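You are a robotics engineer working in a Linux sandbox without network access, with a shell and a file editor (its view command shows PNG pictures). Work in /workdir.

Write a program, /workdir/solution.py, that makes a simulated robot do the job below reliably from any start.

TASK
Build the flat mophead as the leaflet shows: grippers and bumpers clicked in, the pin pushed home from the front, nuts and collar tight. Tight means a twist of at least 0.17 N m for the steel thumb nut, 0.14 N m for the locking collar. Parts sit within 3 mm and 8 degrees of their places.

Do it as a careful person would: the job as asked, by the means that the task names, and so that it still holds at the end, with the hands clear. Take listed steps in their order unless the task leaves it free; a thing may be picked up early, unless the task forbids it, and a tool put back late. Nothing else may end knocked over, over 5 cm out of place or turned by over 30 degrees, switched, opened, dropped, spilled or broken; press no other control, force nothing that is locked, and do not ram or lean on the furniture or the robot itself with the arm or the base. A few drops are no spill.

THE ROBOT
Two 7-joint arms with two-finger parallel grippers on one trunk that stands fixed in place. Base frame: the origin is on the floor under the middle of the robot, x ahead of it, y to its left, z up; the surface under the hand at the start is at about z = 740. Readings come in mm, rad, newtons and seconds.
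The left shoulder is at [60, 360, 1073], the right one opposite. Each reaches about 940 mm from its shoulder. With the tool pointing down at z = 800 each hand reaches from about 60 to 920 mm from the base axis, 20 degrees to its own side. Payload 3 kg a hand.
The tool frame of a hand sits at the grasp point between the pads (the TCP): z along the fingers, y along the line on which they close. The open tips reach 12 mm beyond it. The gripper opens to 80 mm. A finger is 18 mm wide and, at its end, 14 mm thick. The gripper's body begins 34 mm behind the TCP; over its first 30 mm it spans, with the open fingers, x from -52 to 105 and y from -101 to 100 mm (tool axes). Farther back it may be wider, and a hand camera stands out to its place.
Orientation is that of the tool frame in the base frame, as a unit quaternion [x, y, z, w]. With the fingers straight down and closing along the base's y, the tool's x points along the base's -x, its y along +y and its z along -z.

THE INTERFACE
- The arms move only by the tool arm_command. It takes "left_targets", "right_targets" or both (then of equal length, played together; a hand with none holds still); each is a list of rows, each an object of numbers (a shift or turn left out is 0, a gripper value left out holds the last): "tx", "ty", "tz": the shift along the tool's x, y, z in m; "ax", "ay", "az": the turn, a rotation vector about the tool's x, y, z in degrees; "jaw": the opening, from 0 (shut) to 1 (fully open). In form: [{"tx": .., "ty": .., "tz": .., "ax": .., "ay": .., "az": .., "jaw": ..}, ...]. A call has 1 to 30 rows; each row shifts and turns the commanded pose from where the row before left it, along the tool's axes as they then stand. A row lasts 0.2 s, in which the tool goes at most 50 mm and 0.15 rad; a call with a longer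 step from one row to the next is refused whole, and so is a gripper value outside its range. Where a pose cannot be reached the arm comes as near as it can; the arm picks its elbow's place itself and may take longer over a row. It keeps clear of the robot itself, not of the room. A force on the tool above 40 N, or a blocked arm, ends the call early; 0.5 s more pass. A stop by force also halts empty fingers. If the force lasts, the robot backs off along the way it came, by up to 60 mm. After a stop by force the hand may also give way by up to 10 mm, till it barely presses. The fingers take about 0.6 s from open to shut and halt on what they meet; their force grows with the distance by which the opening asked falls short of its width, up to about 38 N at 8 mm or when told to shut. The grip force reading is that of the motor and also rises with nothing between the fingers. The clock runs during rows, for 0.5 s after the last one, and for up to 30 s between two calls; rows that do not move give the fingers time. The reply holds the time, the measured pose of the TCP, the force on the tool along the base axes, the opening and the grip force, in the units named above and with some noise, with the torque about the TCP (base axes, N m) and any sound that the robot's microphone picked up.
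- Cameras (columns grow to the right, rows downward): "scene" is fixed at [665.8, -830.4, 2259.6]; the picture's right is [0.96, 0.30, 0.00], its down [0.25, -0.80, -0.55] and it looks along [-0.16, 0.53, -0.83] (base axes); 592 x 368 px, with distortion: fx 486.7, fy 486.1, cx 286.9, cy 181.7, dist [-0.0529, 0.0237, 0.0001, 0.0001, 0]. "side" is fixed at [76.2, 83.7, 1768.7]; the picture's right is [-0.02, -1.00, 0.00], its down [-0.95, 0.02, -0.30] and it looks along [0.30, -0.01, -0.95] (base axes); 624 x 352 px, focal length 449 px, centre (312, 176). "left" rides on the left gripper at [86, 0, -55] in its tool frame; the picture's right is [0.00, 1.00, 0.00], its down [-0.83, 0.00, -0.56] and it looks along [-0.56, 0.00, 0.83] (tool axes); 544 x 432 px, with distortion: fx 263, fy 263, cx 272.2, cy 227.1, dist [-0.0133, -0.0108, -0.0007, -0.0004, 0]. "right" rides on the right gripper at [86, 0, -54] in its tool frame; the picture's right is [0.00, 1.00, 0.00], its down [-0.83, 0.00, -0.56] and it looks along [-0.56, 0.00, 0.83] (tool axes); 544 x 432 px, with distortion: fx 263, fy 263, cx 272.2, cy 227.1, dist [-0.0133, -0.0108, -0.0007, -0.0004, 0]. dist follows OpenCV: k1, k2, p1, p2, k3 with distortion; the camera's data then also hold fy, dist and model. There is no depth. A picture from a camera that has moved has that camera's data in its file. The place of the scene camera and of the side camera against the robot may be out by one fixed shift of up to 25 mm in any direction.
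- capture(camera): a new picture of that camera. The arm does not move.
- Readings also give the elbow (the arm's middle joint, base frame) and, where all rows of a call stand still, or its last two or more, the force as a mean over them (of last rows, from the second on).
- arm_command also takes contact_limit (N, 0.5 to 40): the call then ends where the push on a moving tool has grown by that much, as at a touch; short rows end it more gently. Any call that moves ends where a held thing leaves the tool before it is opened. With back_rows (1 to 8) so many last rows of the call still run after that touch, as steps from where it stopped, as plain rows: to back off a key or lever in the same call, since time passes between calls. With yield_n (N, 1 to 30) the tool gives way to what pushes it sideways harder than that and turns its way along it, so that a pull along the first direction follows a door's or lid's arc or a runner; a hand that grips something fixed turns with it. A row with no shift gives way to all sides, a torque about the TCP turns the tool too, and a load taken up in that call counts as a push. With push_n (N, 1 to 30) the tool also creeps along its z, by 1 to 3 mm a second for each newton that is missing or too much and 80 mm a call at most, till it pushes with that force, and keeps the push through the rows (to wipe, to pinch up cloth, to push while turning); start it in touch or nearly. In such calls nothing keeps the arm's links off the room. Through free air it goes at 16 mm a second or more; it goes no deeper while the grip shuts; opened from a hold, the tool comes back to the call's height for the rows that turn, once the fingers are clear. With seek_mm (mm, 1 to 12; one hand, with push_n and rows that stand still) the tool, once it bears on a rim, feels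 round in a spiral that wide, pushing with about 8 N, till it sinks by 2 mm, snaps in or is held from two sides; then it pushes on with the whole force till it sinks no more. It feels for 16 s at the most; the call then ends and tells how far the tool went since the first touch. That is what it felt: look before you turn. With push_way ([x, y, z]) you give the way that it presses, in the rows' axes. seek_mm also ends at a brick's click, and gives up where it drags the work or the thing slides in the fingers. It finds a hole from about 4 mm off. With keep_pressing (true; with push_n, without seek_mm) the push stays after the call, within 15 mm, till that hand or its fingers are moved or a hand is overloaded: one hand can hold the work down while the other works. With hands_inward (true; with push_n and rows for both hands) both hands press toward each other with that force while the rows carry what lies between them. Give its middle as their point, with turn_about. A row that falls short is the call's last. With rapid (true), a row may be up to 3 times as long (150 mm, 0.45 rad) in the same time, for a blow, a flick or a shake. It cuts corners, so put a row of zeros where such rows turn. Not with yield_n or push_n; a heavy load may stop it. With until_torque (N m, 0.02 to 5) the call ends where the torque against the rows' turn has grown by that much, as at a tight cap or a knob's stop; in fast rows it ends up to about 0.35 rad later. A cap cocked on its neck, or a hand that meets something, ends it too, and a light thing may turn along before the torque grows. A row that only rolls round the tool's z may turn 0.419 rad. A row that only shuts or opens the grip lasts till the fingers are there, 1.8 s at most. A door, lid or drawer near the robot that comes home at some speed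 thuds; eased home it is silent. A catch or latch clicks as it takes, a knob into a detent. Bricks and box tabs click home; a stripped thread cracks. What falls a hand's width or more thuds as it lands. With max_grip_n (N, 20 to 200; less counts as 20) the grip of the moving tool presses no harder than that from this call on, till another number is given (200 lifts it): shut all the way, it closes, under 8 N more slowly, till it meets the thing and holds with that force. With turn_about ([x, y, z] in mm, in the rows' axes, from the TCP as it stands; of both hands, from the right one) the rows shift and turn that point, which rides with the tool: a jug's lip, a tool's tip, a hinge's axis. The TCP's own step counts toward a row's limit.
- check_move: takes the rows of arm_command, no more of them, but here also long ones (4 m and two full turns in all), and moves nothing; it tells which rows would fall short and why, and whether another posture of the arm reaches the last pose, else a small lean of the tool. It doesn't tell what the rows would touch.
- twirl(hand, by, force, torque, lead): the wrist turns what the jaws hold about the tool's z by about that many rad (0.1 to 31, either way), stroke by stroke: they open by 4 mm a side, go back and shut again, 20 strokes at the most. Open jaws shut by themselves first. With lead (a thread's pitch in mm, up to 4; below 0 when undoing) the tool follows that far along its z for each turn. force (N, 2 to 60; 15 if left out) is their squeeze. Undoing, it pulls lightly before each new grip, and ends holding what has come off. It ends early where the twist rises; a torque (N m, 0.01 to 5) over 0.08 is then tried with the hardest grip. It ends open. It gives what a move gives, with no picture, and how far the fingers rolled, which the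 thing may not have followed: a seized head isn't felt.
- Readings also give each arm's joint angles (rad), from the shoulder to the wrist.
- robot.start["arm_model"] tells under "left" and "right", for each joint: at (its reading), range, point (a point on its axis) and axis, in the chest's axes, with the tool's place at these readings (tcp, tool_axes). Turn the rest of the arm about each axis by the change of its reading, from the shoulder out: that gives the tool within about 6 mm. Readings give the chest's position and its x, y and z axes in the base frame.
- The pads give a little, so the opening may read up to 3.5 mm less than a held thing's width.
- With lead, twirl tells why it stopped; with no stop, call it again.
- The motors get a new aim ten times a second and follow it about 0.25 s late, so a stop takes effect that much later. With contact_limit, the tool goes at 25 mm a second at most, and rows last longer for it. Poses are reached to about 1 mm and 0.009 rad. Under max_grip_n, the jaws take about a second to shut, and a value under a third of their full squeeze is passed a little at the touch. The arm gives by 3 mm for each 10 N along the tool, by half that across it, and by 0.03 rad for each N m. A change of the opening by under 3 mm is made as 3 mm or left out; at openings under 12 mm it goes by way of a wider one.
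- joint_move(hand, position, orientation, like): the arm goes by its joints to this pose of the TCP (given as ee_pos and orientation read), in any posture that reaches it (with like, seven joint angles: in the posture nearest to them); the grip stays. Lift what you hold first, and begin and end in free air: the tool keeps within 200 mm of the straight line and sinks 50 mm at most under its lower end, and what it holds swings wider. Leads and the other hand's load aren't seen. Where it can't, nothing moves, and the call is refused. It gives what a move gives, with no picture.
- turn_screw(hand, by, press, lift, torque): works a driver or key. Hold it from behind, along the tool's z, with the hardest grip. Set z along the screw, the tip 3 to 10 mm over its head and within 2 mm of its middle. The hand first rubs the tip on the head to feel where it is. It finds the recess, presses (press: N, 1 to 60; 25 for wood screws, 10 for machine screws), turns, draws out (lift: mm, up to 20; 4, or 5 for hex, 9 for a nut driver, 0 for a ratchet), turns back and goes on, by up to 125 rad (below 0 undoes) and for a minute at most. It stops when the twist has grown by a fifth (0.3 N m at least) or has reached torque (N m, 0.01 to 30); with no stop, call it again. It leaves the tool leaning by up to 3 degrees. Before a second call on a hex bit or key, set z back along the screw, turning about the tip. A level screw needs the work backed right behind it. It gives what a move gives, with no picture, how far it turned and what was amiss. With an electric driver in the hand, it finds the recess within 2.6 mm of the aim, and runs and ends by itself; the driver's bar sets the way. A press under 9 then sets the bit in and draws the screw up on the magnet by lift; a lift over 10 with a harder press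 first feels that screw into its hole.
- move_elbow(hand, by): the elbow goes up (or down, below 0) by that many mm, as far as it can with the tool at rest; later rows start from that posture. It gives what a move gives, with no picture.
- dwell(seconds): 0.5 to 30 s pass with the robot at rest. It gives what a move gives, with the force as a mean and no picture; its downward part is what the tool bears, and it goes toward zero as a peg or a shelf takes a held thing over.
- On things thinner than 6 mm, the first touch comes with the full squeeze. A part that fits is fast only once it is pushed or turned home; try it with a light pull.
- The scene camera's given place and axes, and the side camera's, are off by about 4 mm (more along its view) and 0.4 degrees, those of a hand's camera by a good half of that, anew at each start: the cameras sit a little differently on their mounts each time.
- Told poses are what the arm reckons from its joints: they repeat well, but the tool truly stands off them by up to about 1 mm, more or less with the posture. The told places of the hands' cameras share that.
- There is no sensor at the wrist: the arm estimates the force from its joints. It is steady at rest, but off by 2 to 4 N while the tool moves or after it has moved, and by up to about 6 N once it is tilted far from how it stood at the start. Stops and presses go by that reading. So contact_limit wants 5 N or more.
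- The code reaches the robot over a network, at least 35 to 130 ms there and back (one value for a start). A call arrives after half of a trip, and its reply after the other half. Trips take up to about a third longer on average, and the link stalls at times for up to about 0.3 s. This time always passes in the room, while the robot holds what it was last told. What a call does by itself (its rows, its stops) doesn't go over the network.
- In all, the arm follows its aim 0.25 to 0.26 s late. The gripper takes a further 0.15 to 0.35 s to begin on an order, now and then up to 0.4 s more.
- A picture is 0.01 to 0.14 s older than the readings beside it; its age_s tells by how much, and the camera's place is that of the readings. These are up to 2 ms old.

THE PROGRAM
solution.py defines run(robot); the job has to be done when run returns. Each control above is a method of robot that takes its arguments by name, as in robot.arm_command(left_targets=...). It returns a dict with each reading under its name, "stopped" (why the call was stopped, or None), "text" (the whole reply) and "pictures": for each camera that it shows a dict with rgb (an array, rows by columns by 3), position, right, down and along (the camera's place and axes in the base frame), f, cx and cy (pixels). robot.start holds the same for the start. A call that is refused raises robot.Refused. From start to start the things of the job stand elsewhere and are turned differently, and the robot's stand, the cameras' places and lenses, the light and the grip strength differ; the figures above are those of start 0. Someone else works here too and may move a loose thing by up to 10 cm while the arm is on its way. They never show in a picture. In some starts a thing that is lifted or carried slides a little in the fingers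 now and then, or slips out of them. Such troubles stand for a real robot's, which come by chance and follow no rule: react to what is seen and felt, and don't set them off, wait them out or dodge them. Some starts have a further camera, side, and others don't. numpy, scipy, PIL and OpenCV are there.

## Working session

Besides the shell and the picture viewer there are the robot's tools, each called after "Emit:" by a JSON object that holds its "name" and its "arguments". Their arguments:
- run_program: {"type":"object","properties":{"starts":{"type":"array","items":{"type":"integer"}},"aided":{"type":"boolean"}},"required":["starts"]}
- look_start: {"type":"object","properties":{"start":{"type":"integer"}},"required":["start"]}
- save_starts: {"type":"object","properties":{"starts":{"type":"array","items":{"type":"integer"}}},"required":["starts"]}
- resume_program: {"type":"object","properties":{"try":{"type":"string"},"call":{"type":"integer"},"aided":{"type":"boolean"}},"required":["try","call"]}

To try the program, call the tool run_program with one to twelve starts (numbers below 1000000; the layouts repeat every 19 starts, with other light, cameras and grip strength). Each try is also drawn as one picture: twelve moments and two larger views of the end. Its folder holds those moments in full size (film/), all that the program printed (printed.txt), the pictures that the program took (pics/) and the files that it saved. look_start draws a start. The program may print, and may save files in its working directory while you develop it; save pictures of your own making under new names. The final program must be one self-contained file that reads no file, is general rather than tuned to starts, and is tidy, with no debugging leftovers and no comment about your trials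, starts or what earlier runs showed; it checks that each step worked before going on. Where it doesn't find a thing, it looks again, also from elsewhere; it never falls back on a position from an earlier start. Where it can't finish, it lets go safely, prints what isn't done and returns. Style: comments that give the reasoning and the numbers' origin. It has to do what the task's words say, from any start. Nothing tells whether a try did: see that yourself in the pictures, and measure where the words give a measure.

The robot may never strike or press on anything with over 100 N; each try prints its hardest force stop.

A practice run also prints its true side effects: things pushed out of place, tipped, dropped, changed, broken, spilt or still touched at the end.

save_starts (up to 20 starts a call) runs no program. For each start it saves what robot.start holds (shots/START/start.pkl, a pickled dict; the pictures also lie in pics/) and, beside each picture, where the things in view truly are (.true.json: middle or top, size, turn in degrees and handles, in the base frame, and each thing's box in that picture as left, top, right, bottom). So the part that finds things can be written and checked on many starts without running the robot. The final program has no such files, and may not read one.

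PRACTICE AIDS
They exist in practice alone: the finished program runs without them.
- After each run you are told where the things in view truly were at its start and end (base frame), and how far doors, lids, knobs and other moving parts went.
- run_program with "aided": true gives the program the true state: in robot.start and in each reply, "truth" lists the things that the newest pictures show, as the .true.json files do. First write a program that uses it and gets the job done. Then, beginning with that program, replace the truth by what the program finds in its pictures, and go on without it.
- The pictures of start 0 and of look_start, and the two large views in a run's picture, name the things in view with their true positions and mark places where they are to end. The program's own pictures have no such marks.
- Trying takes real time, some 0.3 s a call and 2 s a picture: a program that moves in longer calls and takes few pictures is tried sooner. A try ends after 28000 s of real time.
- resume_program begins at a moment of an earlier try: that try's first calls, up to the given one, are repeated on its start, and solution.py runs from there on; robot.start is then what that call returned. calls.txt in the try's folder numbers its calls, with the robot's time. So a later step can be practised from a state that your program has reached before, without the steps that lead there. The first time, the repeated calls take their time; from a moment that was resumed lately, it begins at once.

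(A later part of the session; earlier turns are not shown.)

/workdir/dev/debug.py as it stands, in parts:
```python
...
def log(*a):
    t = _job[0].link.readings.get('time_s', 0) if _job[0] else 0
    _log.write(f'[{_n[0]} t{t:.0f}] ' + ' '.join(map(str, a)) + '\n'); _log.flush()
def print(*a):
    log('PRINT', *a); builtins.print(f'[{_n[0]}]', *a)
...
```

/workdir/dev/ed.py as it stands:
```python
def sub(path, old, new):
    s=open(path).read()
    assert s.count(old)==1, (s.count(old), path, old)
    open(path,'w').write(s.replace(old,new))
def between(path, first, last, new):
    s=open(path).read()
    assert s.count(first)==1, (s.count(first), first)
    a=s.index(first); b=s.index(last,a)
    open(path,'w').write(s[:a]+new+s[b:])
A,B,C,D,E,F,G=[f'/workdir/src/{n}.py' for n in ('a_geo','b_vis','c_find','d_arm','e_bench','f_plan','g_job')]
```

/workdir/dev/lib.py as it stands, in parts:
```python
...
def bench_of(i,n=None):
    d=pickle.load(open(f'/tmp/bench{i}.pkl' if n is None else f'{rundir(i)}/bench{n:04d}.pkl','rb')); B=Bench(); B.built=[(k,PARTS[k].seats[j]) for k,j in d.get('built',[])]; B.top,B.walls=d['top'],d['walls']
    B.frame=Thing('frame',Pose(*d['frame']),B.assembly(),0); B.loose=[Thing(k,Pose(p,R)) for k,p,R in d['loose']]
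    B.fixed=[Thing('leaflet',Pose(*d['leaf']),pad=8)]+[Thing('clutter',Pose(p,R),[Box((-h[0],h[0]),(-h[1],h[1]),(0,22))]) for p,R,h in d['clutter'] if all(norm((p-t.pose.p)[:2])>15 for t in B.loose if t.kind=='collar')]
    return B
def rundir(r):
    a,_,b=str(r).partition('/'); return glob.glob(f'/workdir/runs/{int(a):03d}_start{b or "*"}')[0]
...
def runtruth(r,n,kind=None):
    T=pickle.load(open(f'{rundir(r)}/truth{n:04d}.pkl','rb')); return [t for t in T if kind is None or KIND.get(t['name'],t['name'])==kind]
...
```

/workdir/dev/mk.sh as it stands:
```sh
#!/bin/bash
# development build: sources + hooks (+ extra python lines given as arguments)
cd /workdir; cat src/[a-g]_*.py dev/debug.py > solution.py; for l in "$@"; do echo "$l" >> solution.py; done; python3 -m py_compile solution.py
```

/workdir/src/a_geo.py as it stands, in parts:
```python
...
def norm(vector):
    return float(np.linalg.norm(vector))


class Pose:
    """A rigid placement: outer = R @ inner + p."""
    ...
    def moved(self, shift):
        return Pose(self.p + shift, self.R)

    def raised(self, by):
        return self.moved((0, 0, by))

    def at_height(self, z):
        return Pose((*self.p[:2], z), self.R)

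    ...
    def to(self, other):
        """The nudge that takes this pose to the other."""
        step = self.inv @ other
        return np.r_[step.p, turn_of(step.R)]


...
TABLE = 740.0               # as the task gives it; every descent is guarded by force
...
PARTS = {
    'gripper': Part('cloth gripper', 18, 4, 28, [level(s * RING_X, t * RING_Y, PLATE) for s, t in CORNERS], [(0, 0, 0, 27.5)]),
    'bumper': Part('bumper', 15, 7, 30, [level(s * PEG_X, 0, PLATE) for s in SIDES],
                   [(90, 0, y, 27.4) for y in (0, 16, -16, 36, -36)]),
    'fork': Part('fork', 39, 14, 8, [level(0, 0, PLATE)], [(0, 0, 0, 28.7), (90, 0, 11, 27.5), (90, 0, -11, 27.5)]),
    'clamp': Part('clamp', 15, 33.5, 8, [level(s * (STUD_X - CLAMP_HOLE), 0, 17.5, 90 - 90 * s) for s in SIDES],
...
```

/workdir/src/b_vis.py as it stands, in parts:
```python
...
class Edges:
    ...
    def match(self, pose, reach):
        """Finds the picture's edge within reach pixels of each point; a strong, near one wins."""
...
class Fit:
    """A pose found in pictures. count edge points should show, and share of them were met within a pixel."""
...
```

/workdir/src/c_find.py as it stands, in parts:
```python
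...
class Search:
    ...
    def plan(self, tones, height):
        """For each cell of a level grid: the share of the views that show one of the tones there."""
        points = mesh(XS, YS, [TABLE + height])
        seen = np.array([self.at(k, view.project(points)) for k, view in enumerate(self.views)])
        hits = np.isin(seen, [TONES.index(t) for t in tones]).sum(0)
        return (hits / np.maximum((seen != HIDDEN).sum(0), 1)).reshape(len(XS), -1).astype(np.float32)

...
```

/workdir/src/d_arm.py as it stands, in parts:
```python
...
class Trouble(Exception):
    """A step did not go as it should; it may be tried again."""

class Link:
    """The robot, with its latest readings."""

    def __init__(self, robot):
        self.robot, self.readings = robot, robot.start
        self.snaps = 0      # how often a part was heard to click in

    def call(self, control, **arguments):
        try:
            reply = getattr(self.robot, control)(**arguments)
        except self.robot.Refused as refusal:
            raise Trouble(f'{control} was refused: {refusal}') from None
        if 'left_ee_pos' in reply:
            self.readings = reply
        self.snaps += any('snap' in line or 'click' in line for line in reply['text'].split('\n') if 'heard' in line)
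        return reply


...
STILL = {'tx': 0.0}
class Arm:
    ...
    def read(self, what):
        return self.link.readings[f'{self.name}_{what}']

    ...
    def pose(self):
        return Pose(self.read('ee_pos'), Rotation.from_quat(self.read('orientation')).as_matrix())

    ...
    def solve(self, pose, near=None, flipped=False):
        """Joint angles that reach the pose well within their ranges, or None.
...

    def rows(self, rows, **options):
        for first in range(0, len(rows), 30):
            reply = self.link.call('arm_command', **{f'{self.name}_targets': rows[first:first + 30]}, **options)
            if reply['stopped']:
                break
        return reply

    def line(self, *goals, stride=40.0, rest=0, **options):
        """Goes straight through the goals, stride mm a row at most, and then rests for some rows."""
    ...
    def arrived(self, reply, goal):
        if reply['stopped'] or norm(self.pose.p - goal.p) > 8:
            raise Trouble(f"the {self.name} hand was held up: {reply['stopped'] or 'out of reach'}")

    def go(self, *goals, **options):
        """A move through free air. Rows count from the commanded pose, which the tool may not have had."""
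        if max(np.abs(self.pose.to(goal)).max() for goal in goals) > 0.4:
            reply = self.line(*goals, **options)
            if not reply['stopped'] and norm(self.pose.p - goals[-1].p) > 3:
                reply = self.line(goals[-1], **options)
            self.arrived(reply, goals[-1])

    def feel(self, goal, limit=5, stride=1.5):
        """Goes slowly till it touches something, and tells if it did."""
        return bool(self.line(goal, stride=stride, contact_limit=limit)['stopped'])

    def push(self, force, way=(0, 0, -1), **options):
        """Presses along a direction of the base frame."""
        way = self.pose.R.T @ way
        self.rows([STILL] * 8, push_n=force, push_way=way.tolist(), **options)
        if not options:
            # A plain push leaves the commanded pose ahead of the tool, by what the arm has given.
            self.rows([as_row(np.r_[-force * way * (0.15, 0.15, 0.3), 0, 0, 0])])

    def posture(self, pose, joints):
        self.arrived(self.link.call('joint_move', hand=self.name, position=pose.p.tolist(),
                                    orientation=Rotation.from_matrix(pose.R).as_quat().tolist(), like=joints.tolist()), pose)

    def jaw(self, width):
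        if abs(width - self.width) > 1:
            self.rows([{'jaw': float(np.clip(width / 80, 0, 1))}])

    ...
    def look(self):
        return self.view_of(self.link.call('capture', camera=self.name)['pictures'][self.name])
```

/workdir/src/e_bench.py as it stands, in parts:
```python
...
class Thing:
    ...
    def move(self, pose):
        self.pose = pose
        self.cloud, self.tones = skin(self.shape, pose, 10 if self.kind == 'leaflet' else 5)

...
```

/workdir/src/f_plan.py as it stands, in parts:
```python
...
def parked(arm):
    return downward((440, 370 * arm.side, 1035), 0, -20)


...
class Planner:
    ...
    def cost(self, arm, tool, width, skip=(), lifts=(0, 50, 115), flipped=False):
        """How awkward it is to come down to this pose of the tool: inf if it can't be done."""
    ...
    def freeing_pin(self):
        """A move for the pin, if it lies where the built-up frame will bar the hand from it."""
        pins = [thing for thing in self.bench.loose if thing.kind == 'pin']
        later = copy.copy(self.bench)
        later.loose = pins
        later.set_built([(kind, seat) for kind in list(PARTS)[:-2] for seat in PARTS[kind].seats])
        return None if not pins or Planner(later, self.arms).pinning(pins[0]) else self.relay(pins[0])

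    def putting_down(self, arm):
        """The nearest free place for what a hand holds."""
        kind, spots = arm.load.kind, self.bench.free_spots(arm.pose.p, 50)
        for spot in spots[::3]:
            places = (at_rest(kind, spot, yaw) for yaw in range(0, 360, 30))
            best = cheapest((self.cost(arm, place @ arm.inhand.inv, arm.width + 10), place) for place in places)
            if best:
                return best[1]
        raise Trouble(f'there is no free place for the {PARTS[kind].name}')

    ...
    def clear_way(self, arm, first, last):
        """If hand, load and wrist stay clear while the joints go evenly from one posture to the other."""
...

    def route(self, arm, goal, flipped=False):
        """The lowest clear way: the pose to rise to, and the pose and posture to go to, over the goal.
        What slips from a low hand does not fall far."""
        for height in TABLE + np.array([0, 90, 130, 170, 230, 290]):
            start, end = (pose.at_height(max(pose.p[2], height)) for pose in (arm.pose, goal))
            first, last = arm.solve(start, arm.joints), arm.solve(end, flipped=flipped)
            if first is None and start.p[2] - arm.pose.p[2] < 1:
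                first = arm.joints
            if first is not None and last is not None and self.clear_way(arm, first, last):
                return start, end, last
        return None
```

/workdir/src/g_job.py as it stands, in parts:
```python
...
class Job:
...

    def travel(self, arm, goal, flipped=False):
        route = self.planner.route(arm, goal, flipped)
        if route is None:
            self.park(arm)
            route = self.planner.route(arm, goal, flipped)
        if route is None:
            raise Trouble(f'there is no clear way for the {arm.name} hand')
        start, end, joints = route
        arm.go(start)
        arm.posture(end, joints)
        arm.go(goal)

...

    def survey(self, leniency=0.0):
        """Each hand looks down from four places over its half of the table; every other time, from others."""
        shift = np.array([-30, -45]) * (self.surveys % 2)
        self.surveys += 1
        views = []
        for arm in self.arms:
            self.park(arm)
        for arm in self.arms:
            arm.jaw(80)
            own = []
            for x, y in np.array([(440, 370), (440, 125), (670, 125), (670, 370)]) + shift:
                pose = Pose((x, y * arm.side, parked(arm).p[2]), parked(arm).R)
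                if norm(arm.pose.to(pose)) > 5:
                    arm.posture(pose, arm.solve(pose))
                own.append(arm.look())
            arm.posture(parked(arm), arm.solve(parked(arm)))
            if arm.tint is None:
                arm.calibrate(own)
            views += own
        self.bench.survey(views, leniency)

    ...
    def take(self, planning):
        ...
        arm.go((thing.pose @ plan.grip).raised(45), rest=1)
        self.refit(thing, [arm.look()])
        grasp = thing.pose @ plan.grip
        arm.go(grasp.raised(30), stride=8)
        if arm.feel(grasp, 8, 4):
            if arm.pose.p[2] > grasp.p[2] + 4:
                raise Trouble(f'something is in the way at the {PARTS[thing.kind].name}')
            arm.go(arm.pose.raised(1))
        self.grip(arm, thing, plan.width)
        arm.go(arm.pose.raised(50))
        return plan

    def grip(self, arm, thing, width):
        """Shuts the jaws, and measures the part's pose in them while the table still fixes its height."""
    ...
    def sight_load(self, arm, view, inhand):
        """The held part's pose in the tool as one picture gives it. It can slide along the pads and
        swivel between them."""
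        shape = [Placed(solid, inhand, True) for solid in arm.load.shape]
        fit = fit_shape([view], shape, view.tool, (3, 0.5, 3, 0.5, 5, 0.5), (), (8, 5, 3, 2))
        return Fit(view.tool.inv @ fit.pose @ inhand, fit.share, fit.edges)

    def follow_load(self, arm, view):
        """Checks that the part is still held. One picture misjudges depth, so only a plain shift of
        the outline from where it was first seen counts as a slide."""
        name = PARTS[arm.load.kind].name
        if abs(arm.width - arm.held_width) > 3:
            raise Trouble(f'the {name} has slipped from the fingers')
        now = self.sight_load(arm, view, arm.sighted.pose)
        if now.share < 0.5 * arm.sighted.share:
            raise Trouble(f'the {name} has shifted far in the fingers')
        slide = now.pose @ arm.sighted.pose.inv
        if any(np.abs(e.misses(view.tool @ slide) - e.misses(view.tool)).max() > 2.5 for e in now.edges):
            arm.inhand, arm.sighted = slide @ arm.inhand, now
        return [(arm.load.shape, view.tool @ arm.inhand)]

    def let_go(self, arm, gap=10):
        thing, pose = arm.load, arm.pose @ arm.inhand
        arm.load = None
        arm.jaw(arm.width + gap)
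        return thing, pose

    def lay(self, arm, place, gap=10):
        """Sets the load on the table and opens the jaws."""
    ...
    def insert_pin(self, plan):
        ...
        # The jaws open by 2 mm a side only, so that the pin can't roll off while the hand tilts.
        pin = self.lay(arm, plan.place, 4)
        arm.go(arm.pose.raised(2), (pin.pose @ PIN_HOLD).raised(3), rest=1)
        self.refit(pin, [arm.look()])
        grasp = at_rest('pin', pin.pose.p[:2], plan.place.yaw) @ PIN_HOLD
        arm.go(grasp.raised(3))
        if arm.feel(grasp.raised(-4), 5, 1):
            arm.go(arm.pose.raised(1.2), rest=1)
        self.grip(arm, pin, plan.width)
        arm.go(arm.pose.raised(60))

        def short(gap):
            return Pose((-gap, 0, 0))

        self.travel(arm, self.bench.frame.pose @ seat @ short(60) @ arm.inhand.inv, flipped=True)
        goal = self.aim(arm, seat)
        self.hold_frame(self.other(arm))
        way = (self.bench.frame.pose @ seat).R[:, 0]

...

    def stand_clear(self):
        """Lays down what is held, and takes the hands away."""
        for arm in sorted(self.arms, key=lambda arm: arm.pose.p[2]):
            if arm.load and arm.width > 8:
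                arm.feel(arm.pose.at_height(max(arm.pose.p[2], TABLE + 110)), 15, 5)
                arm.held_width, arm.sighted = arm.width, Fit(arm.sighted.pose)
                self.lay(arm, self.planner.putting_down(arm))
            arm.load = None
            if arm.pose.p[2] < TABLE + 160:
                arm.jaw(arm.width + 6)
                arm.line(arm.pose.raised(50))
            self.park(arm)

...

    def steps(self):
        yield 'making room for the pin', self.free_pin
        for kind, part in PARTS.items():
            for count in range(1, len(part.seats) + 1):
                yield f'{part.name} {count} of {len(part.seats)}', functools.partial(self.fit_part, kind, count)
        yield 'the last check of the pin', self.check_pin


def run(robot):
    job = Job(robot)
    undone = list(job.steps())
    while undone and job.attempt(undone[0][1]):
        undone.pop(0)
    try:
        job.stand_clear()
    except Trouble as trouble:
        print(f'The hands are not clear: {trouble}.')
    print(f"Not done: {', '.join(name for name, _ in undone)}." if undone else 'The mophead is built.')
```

```bash
cd /workdir && python3 dev/lg.py 33/42 294 306 '' 200 | cut -c1-200; sed -n 300,307p runs/033_start42/calls.txt; python3 - <<'E'
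exec(open('/workdir/dev/lib.py').read())
B=bench_of('33/42',int(sorted(glob.glob(rundir('33/42')+'/bench*'))[-2][-8:-4]))
print(sorted(os.path.basename(f) for f in glob.glob(rundir('33/42')+'/bench*'))[-4:])
print(B.top,B.frame.pose,[(t.kind,t.pose) for t in B.loose],[t.pose for t in B.fixed])
for n in (309,311,313,315,318,320,322,324):
    try: print(n,[(t['name'],t['centre'],t.get('tilt')) for t in runtruth('33/42',n,'nut')])
    except Exception as e: pass
E
grep -i -m3 nut runs/033_start42/printed.txt | cut -c1-300; ls runs/033_start42 | grep -v pkl
```

```text
294 travel R J (441.1 -264.6 870.2 59.9 0.1) F[ 1.5 -0.5 1.3] w37.8
295 take R 1 (441.3 -264.3 870.1 60.1 0.0) F[ 1.5 -0.6 1.1] w34.8
296 FIT refit nut (442.7 -264.8 740.5 60.0 0.0) 0.84 n 65 d [ 0.57 -1.6 0.54 0 0 0 ]
297 take R 3 (442.6 -263.9 800.7 60.1 0.2) F[ 0.7 -2.1 1.3] w34.8
298 FIT refit nut (443.1 -264.0 739.9 60.0 0.0) 0.63 n 93 d [ 0.86 0.05 -0.14 0 0 0 ]
299 take R 2 (443.2 -264.4 785.6 60.1 0.2) F[ 1.2 -0.7 1.1] w34.8
300 take R 8 {cl: 8} (443.3 -264.6 754.8 59.6 0.4) F[ 0.4 -1.8 1.5] w34.8
301 grip R 1 (443.3 -264.6 754.9 59.6 0.4) F[ 0.5 -1.8 1.5] w24.1
302 FIT grip nut (443.1 -264.4 740.2 60.0 0.0) 0.72 n 84 d [-0.35 -0.23 0.25 0 0 0 ]
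302 FIT sight_load held (443.7 -264.2 754.5 59.6 1.4) 0.77 n 90 d [-0.51 -0.02 0.43 0.04 -1.12 0 ]
303 take R 2 (443.3 -264.7 805.4 59.6 0.4) F[ 1.2 -0.6 -0.4] w24.1
304 travel R 2 (442.7 -264.4 869.6 59.5 0.4) F[ 1.5 -0.8 -0.1] w25.1
305 travel R J (442.8 -264.3 869.7 59.6 0.3) F[ 1.6 -0.9 0.3] w0.0 heard: thud | stopped (right hand): the held thing left the tool
305 PRINT Trouble: the right hand was held up: stopped (right hand): the held thing left the tool
306 stand_clear R 1 (442.8 -264.3 869.6 59.6 0.3) F[ 1.5 -1. 0.2] w6.0 heard: thud thud
300 542.4 s arm_command
301 543.6 s arm_command
302 543.7 s capture
303 544.7 s arm_command
304 545.8 s arm_command
305 546.5 s joint_move
306 547.7 s arm_command
307 548.7 s arm_command
['bench0234.pkl', 'bench0293.pkl', 'bench0329.pkl', 'bench0345.pkl']
(np.float64(402.5), np.float64(-495.0), np.float64(510.0)) (610.2, 19.9, 740.0; yaw -89.7, lean 0.0) [('socket', (581.0, -206.4, 740.0; yaw 163.7, lean 0.0)), ('collar', (749.0, -106.0, 740.0; yaw 0.0, lean 0.0)), ('pin', (483.9, -58.1, 746.4; yaw 169.3, lean 11.9))] [(827.5, -25.0, 740.0; yaw -90.0, lean 0.0), (617.5, -276.2, 740.0; yaw 90.0, lean 0.0), (493.8, 11.2, 740.0; yaw 90.0, lean 0.0)]
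318 [('steel thumb nut', [611.0, -41.0, 781.0], 0), ('steel thumb nut', [317.0, -91.0, 13.0], 90)]
322 [('steel thumb nut', [611.0, -41.0, 781.0], 0), ('steel thumb nut', [317.0, -91.0, 13.0], 90)]
324 [('steel thumb nut', [611.0, -41.0, 781.0], 0), ('steel thumb nut', [317.0, -91.0, 13.0], 90)]
[345] Not done: thumb nut 2 of 2, socket 1 of 1, pin 1 of 1, collar 1 of 1, the last check of the pin.
calls.txt
film
film.png
log.txt
pics
printed.txt
solution.py
```

```bash
cd /workdir && python3 dev/lg.py 33/50 426 470 'insert_pin|PRINT|FIT' 200 | cut -c1-170 | grep -v "refit_frame"; echo;  python3 dev/lg.py 33/48 426 432 '' 200 | cut -c1-170
```

```text
426 insert_pin L 1 (373.9 -95.4 759.2 -44.9 40.2) F[ 2.3 2. -1.3] w17.7
427 insert_pin L 8 {cl: 5} (374.0 -95.0 755.1 -44.9 40.2) F[2.3 2.7 0.1] w17.7 STOP8 touch
428 insert_pin L 2 (374.5 -94.7 756.6 -44.9 40.0) F[ 1.9 2.5 -0.7] w17.7
429 grip L 1 (374.5 -94.6 756.5 -44.9 40.0) F[ 1.8 2.5 -0.7] w13.9
430 FIT grip pin (363.3 -81.8 747.8 137.4 7.1) 0.64 n 107 d [ 0.12 -1.34 1.52 0 1.7 2.23]
430 FIT sight_load held (373.8 -93.9 760.0 -44.9 40.1) 0.67 n 120 d [ 2.34 0.03 -2.18 0.02 0.04 -0.03]
431 insert_pin L 2 (374.3 -94.8 816.6 -44.9 40.0) F[ 2.1 2.3 -1.3] w13.9
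432 travel L 4 (374.2 -94.6 970.2 -44.9 40.0) F[ 1.7 2. -1.4] w13.9
433 travel L J (429.7 -8.1 969.9 177.5 47.1) F[ 4.7 -0.3 3.7] w13.9
434 travel L 5 (429.0 -9.5 790.9 177.6 47.3) F[5.7 0.8 2.4] w13.9
435 FIT sight_load held (429.9 -8.7 789.9 177.7 47.2) 0.65 n 109 d [-0.49 -0.82 0.94 0.1 0 -0.02]
435 FIT refit_part fork (521.3 -9.8 750.5 -89.6 0.1) 0.95 n 63 d [-0.06 -0.22 0.5 0.12 -0.08 0.35]
436 hold_frame R 1 (439.8 -369.8 1034.9 0.1 20.0) F[0.4 0.6 0.4] w0.0
437 travel R J (545.4 -133.7 846.8 140.2 0.2) F[ 0.2 1.6 -0.1] w0.0
438 hold_frame R 2 (545.7 -134.4 782.2 139.9 0.2) F[0.4 0.3 0.3] w0.0
439 hold_frame R 7 {cl: 5} (545.5 -134.2 777.7 139.9 0.2) F[1.3 0.8 0.5] w0.0 STOP6 touch
440 hold_frame R 8 {push_n: 30} (545.9 -134.0 777.5 139.8 0.1) F[-9.3 -4.6 29.1] w0.0
441 insert_pin L 2 (439.3 -8.0 791.2 178.1 47.3) F[ 3.9 -1. 3.2] w13.9
442 FIT sight_load held (440.0 -7.2 789.8 178.2 40.3) 0.62 n 78 d [-0.92 -0.54 1.36 0.11 -7.01 -0.05]
442 PRINT slide pin [-0.92 -0.54 1.36] [ 0.11 -7.01 -0.05]
442 FIT refit_part fork (521.7 -9.8 750.5 -89.7 0.1) 0.95 n 64 d [-0.16 -0.11 0.48 0.06 -0.07 0.25]
443 insert_pin L 2 (448.8 -9.1 793.3 177.7 54.0) F[3.7 2.4 3.9] w13.9
444 FIT sight_load held (449.1 -8.5 793.6 177.2 53.1) 0.71 n 78 d [ 0.22 -0.4 -0.14 -0.34 -0.91 0.28]
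444 FIT refit_part fork (522.2 -9.9 750.3 -89.6 0.1) 0.92 n 61 d [-0.15 0.12 0.3 0.1 0.03 0.32]
445 insert_pin L 2 (454.0 -8.9 792.2 177.7 54.0) F[4.7 0.8 3.7] w13.9
446 insert_pin L 26 {cl: 6} (480.9 -8.1 792.6 178.2 54.4) F[6.2 1.2 1.3] w13.9 STOP21 touch
447 insert_pin L 13 {cl: 13} (490.7 -8.0 793.3 177.5 53.8) F[-4. 1.6 3. ] w13.9
448 let_go L 1 (490.3 -8.3 793.4 177.5 53.8) F[6.8 0.1 3.4] w23.9
449 insert_pin L 2 (464.2 -8.3 793.1 177.5 53.8) F[7.3 0.8 3.5] w23.9
450 insert_pin L 2 (460.4 -8.6 793.5 177.5 53.8) F[6.8 1.4 3.7] w23.9
451 FIT refit_part fork (523.8 -9.1 750.5 -89.7 0.0) 0.97 n 32 d [-0.41 0.98 0.46 0.01 -0.01 0.17]
451 FIT refit_part pin (507.7 -8.3 784.3 0.1 0.0) 1.00 n 38 d [-0.73 1.19 0.25 0 0.01 -0.05]
451 FIT refit_part pin (507.6 -8.3 784.2 0.1 0.0) 0.97 n 38 d [ 3.26 1.19 0.24 0 0.01 -0.04]
451 FIT refit_part pin (503.5 -8.4 784.3 0.1 0.0) 0.34 n 56 d [ 3.08 1.18 0.32 0 0 -0.04]
451 FIT refit_part pin (497.9 -8.4 784.1 0.1 0.0) 0.26 n 60 d [ 1.53 1.19 0.06 0 0 -0.02]
452 insert_pin R 2 (545.5 -133.7 834.7 139.8 0.1) F[ 0.8 -0.3 0.5] w0.0
453 park R 1 (545.7 -133.8 835.0 139.8 0.1) F[ 0.4 -0.4 0.9] w0.0
454 park R J (440.2 -369.8 1035.1 -0.2 19.9) F[-0.4 -0.2 -1.4] w0.0
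459 FIT refit collar (625.8 -65.8 739.8 15.0 0.0) 0.78 n 91 d [ 0.83 0.45 -0.23 0 0 0 ]
461 FIT refit collar (625.9 -65.7 740.1 15.0 0.0) 0.89 n 120 d [ 0.19 0.05 0.1 0 0 0 ]
465 FIT grip collar (626.3 -66.7 740.4 15.0 0.0) 0.93 n 87 d [ 0.08 -1.06 0.44 0 0 0 ]
465 FIT sight_load held (626.7 -66.2 759.1 14.6 0.3) 0.96 n 95 d [-0.07 0.03 0.08 0.06 -0.27 0 ]
470 FIT sight_load held (522.9 -9.6 928.3 -90.2 0.1) 0.99 n 96 d [-0.14 0.02 0.17 0.02 -0.24 0 ]
470 FIT refit_part socket (521.6 -8.5 768.5 -89.8 0.5) 0.88 n 81 d [-0.51 0.33 0.04 -0.03 0.47 0.05]

426 FIT grip pin (467.4 -382.5 744.9 -179.4 8.3) 0.80 n 91 d [-1.95 -0.19 -2.24 0 3.5 0.05]
426 FIT sight_load held (473.6 -382.9 753.4 0.4 0.2) 0.81 n 91 d [-0.83 0.01 0.63 -0.03 -1.43 0.14]
427 take R 2 (473.2 -382.7 804.0 0.5 1.6) F[ 1.1 -0.6 0.3] w13.9
428 travel R J (469.5 -378.8 815.8 44.4 3.6) F[ 1.4 0.1 -0.4] w13.9
429 travel R 1 (469.7 -378.6 815.8 45.6 4.1) F[ 1.9 -0.8 0.7] w13.9
430 FIT sight_load held (468.1 -380.6 818.0 45.8 7.8) 0.96 n 94 d [ 2.47 -0.29 -2.05 0.09 3.77 -0.26]
430 PRINT slide pin [ 2.47 -0.29 -2.05] [ 0.09 3.77 -0.26]
431 lay R 15 {cl: 8} (470.5 -376.8 759.0 44.5 0.3) F[ 3. -0.4 0.2] w13.6
432 lay R 7 {cl: 5} (471.0 -376.7 757.4 44.5 0.3) F[2.4 0.4 1. ] w13.6 STOP4 touch
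```

```bash
cd /workdir && cp -r src keep/src_033 && python3 - <<'E'
exec(open('dev/ed.py').read())
sub(D,'''class Link:
''','''class Refusal(Trouble):
    """The robot would not make a move."""


class Link:
''')
sub(D,"raise Trouble(f'{control} was refused: {refusal}') from None","raise Refusal(f'{control} was refused: {refusal}') from None")
sub(D,'''    def rows(self, rows, **options):
        for first in range(0, len(rows), 30):
            reply = self.link.call('arm_command', **{f'{self.name}_targets': rows[first:first + 30]}, **options)
''','''    def move(self, control, **arguments):
        reply = self.link.call(control, **arguments)
        if self.load and 'left the tool' in (reply['stopped'] or ''):
            lost, self.load = self.load, None
            raise Trouble(f'the {PARTS[lost.kind].name} has slipped from the fingers')
        return reply

    def rows(self, rows, **options):
        for first in range(0, len(rows), 30):
            reply = self.move('arm_command', **{f'{self.name}_targets': rows[first:first + 30]}, **options)
''')
between(D,'    def posture(self, pose, joints):','    def jaw(','''    def posture(self, pose, joints=None):
        """Goes by the joints, into the given posture or else any. Tells if the robot found a way."""
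        like = {} if joints is None else {'like': joints.tolist()}
        try:
            reply = self.move('joint_move', hand=self.name, position=pose.p.tolist(),
                              orientation=Rotation.from_matrix(pose.R).as_quat().tolist(), **like)
        except Refusal:
            return False
        self.arrived(reply, pose)
        return True

    def swing(self, pose):
        """Goes by the joints from one place high over the table to another."""
        if norm(self.pose.to(pose)) > 5 and not (self.posture(pose, self.solve(pose)) or self.posture(pose)):
            raise Trouble(f'the {self.name} arm finds no way')

''')
between(F,'    def route(self, arm, goal, flipped=False):','        return None\n','''    def routes(self, arm, goal, flipped=False):
        """The clear ways, the lowest first: the pose to rise to, and the pose and posture to go to,
        over the goal. What slips from a low hand does not fall far."""
        rises = sorted({max(arm.pose.p[2], TABLE + height) for height in (0, 65, 95, 130, 170, 230, 290)})
        falls = sorted({max(goal.p[2], TABLE + height) for height in (0, 95, 130, 170, 230, 290)})
        firsts = {z: arm.solve(arm.pose.at_height(z), arm.joints) if z > arm.pose.p[2] else arm.joints for z in rises}
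        lasts = {z: arm.solve(goal.at_height(z), flipped=flipped) for z in falls}
        start = arm.pose
        for rise, fall in sorted(itertools.product(rises, falls), key=lambda pair: 2 * pair[0] + pair[1]):
            if firsts[rise] is not None and lasts[fall] is not None and self.clear_way(arm, firsts[rise], lasts[fall]):
                yield start.at_height(rise), goal.at_height(fall), lasts[fall]
''')
s=open(F).read(); assert s.endswith('lasts[fall]\n        return None\n'); open(F,'w').write(s[:-len('        return None\n')])
between(G,'    def travel(self, arm, goal, flipped=False):','    def survey(','''    def try_routes(self, arm, goal, flipped=False):
        for start, end, joints in itertools.islice(self.planner.routes(arm, goal, flipped), 8):
            arm.go(start)
            if arm.posture(end, joints):
                arm.go(goal)
                return True
        return False

    def travel(self, arm, goal, flipped=False):
        if not self.try_routes(arm, goal, flipped):
            self.park(arm)
            if not self.try_routes(arm, goal, flipped):
                raise Trouble(f'there is no clear way for the {arm.name} hand')

    def park(self, arm):
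        if norm(arm.pose.to(parked(arm))) > 5 and not self.try_routes(arm, parked(arm)):
            # With no way known to be clear, the one that begins high is the safest.
            arm.line(arm.pose.at_height(max(arm.pose.p[2], TABLE + 220)))
            arm.swing(parked(arm))

''')
sub(G,'''                pose = Pose((x, y * arm.side, parked(arm).p[2]), parked(arm).R)
                if norm(arm.pose.to(pose)) > 5:
                    arm.posture(pose, arm.solve(pose))
                own.append(arm.look())
            arm.posture(parked(arm), arm.solve(parked(arm)))
''','''                arm.swing(Pose((x, y * arm.side, parked(arm).p[2]), parked(arm).R))
                own.append(arm.look())
            arm.swing(parked(arm))
''')
sub(G,'''        self.grip(arm, thing, plan.width)
        arm.go(arm.pose.raised(50))
        return plan
''','''        self.grip(arm, thing, plan.width)
        arm.go(arm.pose.raised(26), stride=15)      # clear of the socket's stand
        return plan
''')
sub(G,'''        self.grip(arm, pin, plan.width)
        arm.go(arm.pose.raised(60))
''','''        self.grip(arm, pin, plan.width)
        arm.go(arm.pose.raised(26), stride=15)
''')
sub(G,'''        now = self.sight_load(arm, view, arm.sighted.pose)
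        if now.share''','''        now = self.sight_load(arm, view, arm.sighted.pose)
        if now.share < 0.75 * arm.sighted.share:
            slid = (arm.sighted.pose.moved((0, 0, down)) for down in (3, 6))
            now = max(now, *(self.sight_load(arm, view, inhand) for inhand in slid), key=lambda fit: fit.share)
        if now.share''')
sub(F,"self.cost(arm, place @ arm.inhand.inv, arm.width + 10), place)","self.cost(arm, place.raised(6) @ arm.inhand.inv, arm.width + 10), place)")
E
python3 dev/lg.py 33/40 360 375 '' 200 | cut -c1-170; python3 dev/lg.py 33/48 126 131 '' 200 | cut -c1-170;  python3 dev/lg.py 33/46 159 165 '' 200 | cut -c1-170
```

```text
360 FIT refit nut (417.2 -291.0 739.7 75.0 0.0) 0.82 n 92 d [ 0.34 -0.38 -0.25 0 0 0 ]
361 take R 2 (416.3 -291.2 785.6 75.3 0.1) F[ 0.8 0.2 -1.7] w35.2
362 take R 8 {cl: 8} (417.6 -290.4 754.9 74.8 0.2) F[ 2.3 0.5 -0.8] w35.2
363 grip R 1 (417.6 -290.5 754.7 74.8 0.2) F[ 2.3 0.4 -0.9] w23.6
364 FIT grip nut (418.0 -291.5 739.7 75.0 0.0) 0.74 n 82 d [-0.29 -0.85 -0.34 0 0 0 ]
364 FIT sight_load held (418.4 -289.0 753.4 74.8 2.7) 0.87 n 87 d [-1.15 -0.07 1.14 -0.01 -2.63 0 ]
365 take R 2 (417.3 -290.7 804.9 74.8 0.2) F[ 1.9 0.4 -1.8] w23.6
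366 travel R J (556.8 101.5 851.1 85.2 0.0) F[ 0.6 1.5 -0.7] w23.6
367 FIT sight_load held (556.8 102.7 850.2 85.2 13.4) 0.16 n 100 d [-0.88 0.31 0.73 -0.03 13.37 0 ]
367 PRINT Trouble: the thumb nut has shifted far in the fingers.
368 stand_clear R 1 {cl: 15} (557.0 101.3 851.3 85.2 0.0) F[ 0.4 1.7 -0.6] w23.6
369 travel R J (465.4 143.8 815.2 89.8 0.1) F[ 0.9 0.9 -2.4] w23.6
370 travel R 1 (463.9 143.7 814.9 89.9 0.1) F[ 0.7 0.3 -1.5] w23.6
371 FIT sight_load held (464.5 144.2 811.8 89.9 1.2) 0.92 n 88 d [ 0.1 0 3.3 -0.15 -1. -0.01]
371 PRINT slide nut [0.1 0 3.3] [-0.15 -1. -0.01]
372 lay R 13 {cl: 8} (465.4 143.9 762.3 89.8 0.9) F[-0.4 0.2 -1.3] w23.6
373 lay R 6 {cl: 5} (464.7 143.9 757.6 89.9 0.9) F[ 1.1 -0.1 -0.8] w23.6 STOP5 touch
374 let_go R 1 (464.7 143.9 757.5 89.9 0.9) F[ 1. -0.2 -0.7] w33.6
375 stand_clear R 1 (464.7 143.9 757.5 89.4 0.9) F[ 0.4 -0.3 -0.8] w39.6
126 FIT sight_load held (562.9 -88.9 781.1 -44.8 1.0) 1.00 n 38 d [ 0.11 -0.04 0.21 -0.05 -0.87 0 ]
126 FIT refit_frame frame (585.3 35.9 740.3 -89.9 0.2) 0.99 n 163 d [-0.24 -0.18 0.27 0.1 -0.14 -0.01]
127 lower L 3 (562.0 -89.7 774.1 -44.8 0.1) F[ 1.1 -1.1 0.1] w27.5
128 lower L 8 {cl: 5} (561.8 -88.5 768.9 -44.8 0.7) F[ 0.1 -0.9 1.3] w27.5 STOP5 touch
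129 lower L 8 {push_n: 28} (562.0 -88.5 768.9 -44.8 0.8) F[ 0.1 -0.1 1.2] w27.5 STOP4 the force on the tool passed its limit at 40 N (the readings are from after the stop
130 lower L 1 (561.9 -88.2 775.7 -44.8 0.7) F[1. 0.3 0 ] w27.5
131 mount L 2 {cl: 10} (562.1 -88.6 781.8 -44.8 0.8) F[ 0.8 -0.8 0 ] w27.5
159 FIT sight_load held (598.4 231.4 782.7 5.8 0.4) 0.78 n 150 d [-0.08 0.03 0.11 0.01 -0.13 -0.01]
159 FIT refit_frame frame (615.4 55.8 740.1 -84.4 0.5) 0.94 n 119 d [-0.25 0.15 0.1 0.16 -0.43 0.02]
160 lower L 3 (598.5 231.0 775.7 5.3 0.4) F[1.1 1. 1.1] w27.4
161 lower L 10 {cl: 5} (598.1 231.1 766.5 5.8 0.4) F[1.2 1.1 1.8] w27.4 STOP8 touch
162 lower L 8 {push_n: 30} (598.5 230.9 765.2 5.8 0.4) F[-10 4.2 29.2] w27.4 heard: snap
163 lower L 1 (598.8 231.0 765.3 5.7 0.3) F[1.4 0 1.2] w27.4 STOP1 the force on the tool passed its limit at 40 N (the readings are from after the stop)
164 let_go L 1 (598.8 231.0 765.2 5.7 0.3) F[1.4 0.7 0.9] w37.4
165 mount L 3 (598.7 230.9 815.5 5.7 0.3) F[0.2 0.8 0.2] w37.4
```

```bash
cd /workdir && python3 - <<'E'
exec(open('dev/ed.py').read())
sub(D,'''        way = self.pose.R.T @ way
''','''        way = self.pose.R.T @ way
        if force > 20 and 'seek_mm' not in options:
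            # Built up in one go, the push would overshoot by half.
            self.rows([STILL] * 4, push_n=force / 2, push_way=way.tolist())
''')
between(G,'    def stand_clear(self):','    def steps(self):','''    def stand_clear(self, anywhere=False):
        """Lays what is held at a free place, or just where it is, and takes the hands away."""
        for arm in sorted(self.arms, key=lambda arm: arm.pose.p[2]):
            if arm.load and arm.width > 8 and anywhere:
                arm.feel(arm.pose.at_height(TABLE), 6, 4)
                self.let_go(arm)
            elif arm.load and arm.width > 8:
                arm.feel(arm.pose.at_height(max(arm.pose.p[2], TABLE + 110)), 15, 5)
                arm.held_width, arm.sighted = arm.width, Fit(arm.sighted.pose)
                self.lay(arm, self.planner.putting_down(arm))
            arm.load = None
            if arm.pose.p[2] < TABLE + 160:
                arm.jaw(arm.width + 6)
                arm.line(arm.pose.raised(50))
            self.park(arm)

    def attempt(self, step, tries=6):
        """Does a step; after a trouble it clears the hands, looks round again and begins the step anew."""
        for failures in range(tries):
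            try:
                if failures or self.bench.frame is None:
                    self.stand_clear(anywhere=failures > 3)
                    self.survey(0.04 * max(failures - 1, 0))
                step()
                return True
            except Trouble as trouble:
                print(f'Trouble: {trouble}.')
        return False

''')
sub(G,'''    try:
        job.stand_clear()
    except Trouble as trouble:
        print(f'The hands are not clear: {trouble}.')
''','''    for anywhere in (False, True):
        try:
            job.stand_clear(anywhere)
            break
        except Trouble as trouble:
            print(f'The hands are not clear: {trouble}.')
''')
E
cat > dev/st.py <<'E'
# summary of the runs of one batch
import sys,re,glob
for d in sorted(glob.glob(f'/workdir/runs/{int(sys.argv[1]):03d}_*'),key=lambda d:int(d.split('start')[1])):
    s=int(d.split('start')[1]); L=open(d+'/log.txt').read().split('\n')
    out=[]
    for k,l in enumerate(L):
        m=re.match(r'\[(\d+) t\d+\] +(.*)',l)
        if not m: continue
        t=m[2]
        if 'left the tool' in t: out.append(f"{m[1]} SLIP {t.split()[0]} z{float(re.search(r'[(][^,]+, [^,]+, ([0-9.]+)',t)[1])-740:.0f}")
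        elif t.startswith('PRINT') and not re.match(r'PRINT (slide|cpu|The mophead)',t) and 'slipped' not in t: out.append(f'{m[1]} {t[6:].replace("Trouble: ","")[:70]}')
        elif 'passed its limit' in t: out.append(f"{m[1]} 40N {t.split()[0]}")
        elif 'blocked' in t: out.append(f"{m[1]} BLOCKED {t.split()[0]}")
    print(s,f'L{s%19}',open(d+'/calls.txt').read().split('\n')[-2].split(' s ')[0],'BUILT' if any('mophead is built' in l for l in L) else 'FAIL','; '.join(out))
E
python3 dev/st.py 33 | cut -c1-250; dev/mk.sh "TRIES=6"; time python3 dev/w2.py "[17,18]" 2>&1 | tail -30 | cut -c1-200
```

```text
17 11 grL5 grL5 grL8 grL8 buR8 buL11 foL11/o11 clL3 RELAY:clL22/t12/w->760,90 clL2 nuR5 nuR7 soR0 piR1 coR1
18 10 grL5 grL5 grL8 grL9 buL8 buR8 foL0 clL9/o14 clR32/t-22/o14 nuR5 nuR7 soR1 piR16/t12 coR12Traceback (most recent call last):
  File "/workdir/dev/st.py", line 10, in <module>
    if 'left the tool' in t: out.append(f"{m[1]} SLIP {t.split()[0]} z{float(re.search(r'[(][^,]+, [^,]+, ([0-9.]+)',t)[1])-740:.0f}")
                                                                             ~~~~~~~~~~~~~~~~~~~~~~~~~~~~~~~~~~~~~~~~~~^^^
TypeError: 'NoneType' object is not subscriptable

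real	0m20.944s
user	0m21.028s
sys	0m0.060s
```

```bash
cd /workdir && sed -i "s/if 'left the tool' in t:/if 'left the tool' in t and not t.startswith('PRINT'):/" dev/st.py && python3 dev/st.py 33 | cut -c1-200 | head -4
```

```text
40 L2 593 1190.1 BUILT 56 SLIP travel<mount z74; 56 the left hand was held up: stopped (left hand): the held thing left th; 90 SLIP take z68; 90 the left hand was held up: stopped in row 2 (left hand)
41 L3 490 970.4 FAIL 61 40N lower<mount; 87 40N lower<mount; 96 the cloth gripper is not where it was.; 442 SLIP travel<insert_pin z164; 442 the right hand was held up: stopped (right hand): the held 
42 L4 345 598.7 FAIL 305 SLIP travel<mount z130; 305 the right hand was held up: stopped (right hand): the held thing left ; 329 the part was not found, or no hand can get at it.; 345 the part was not
43 L5 496 1050.1 BUILT 
```

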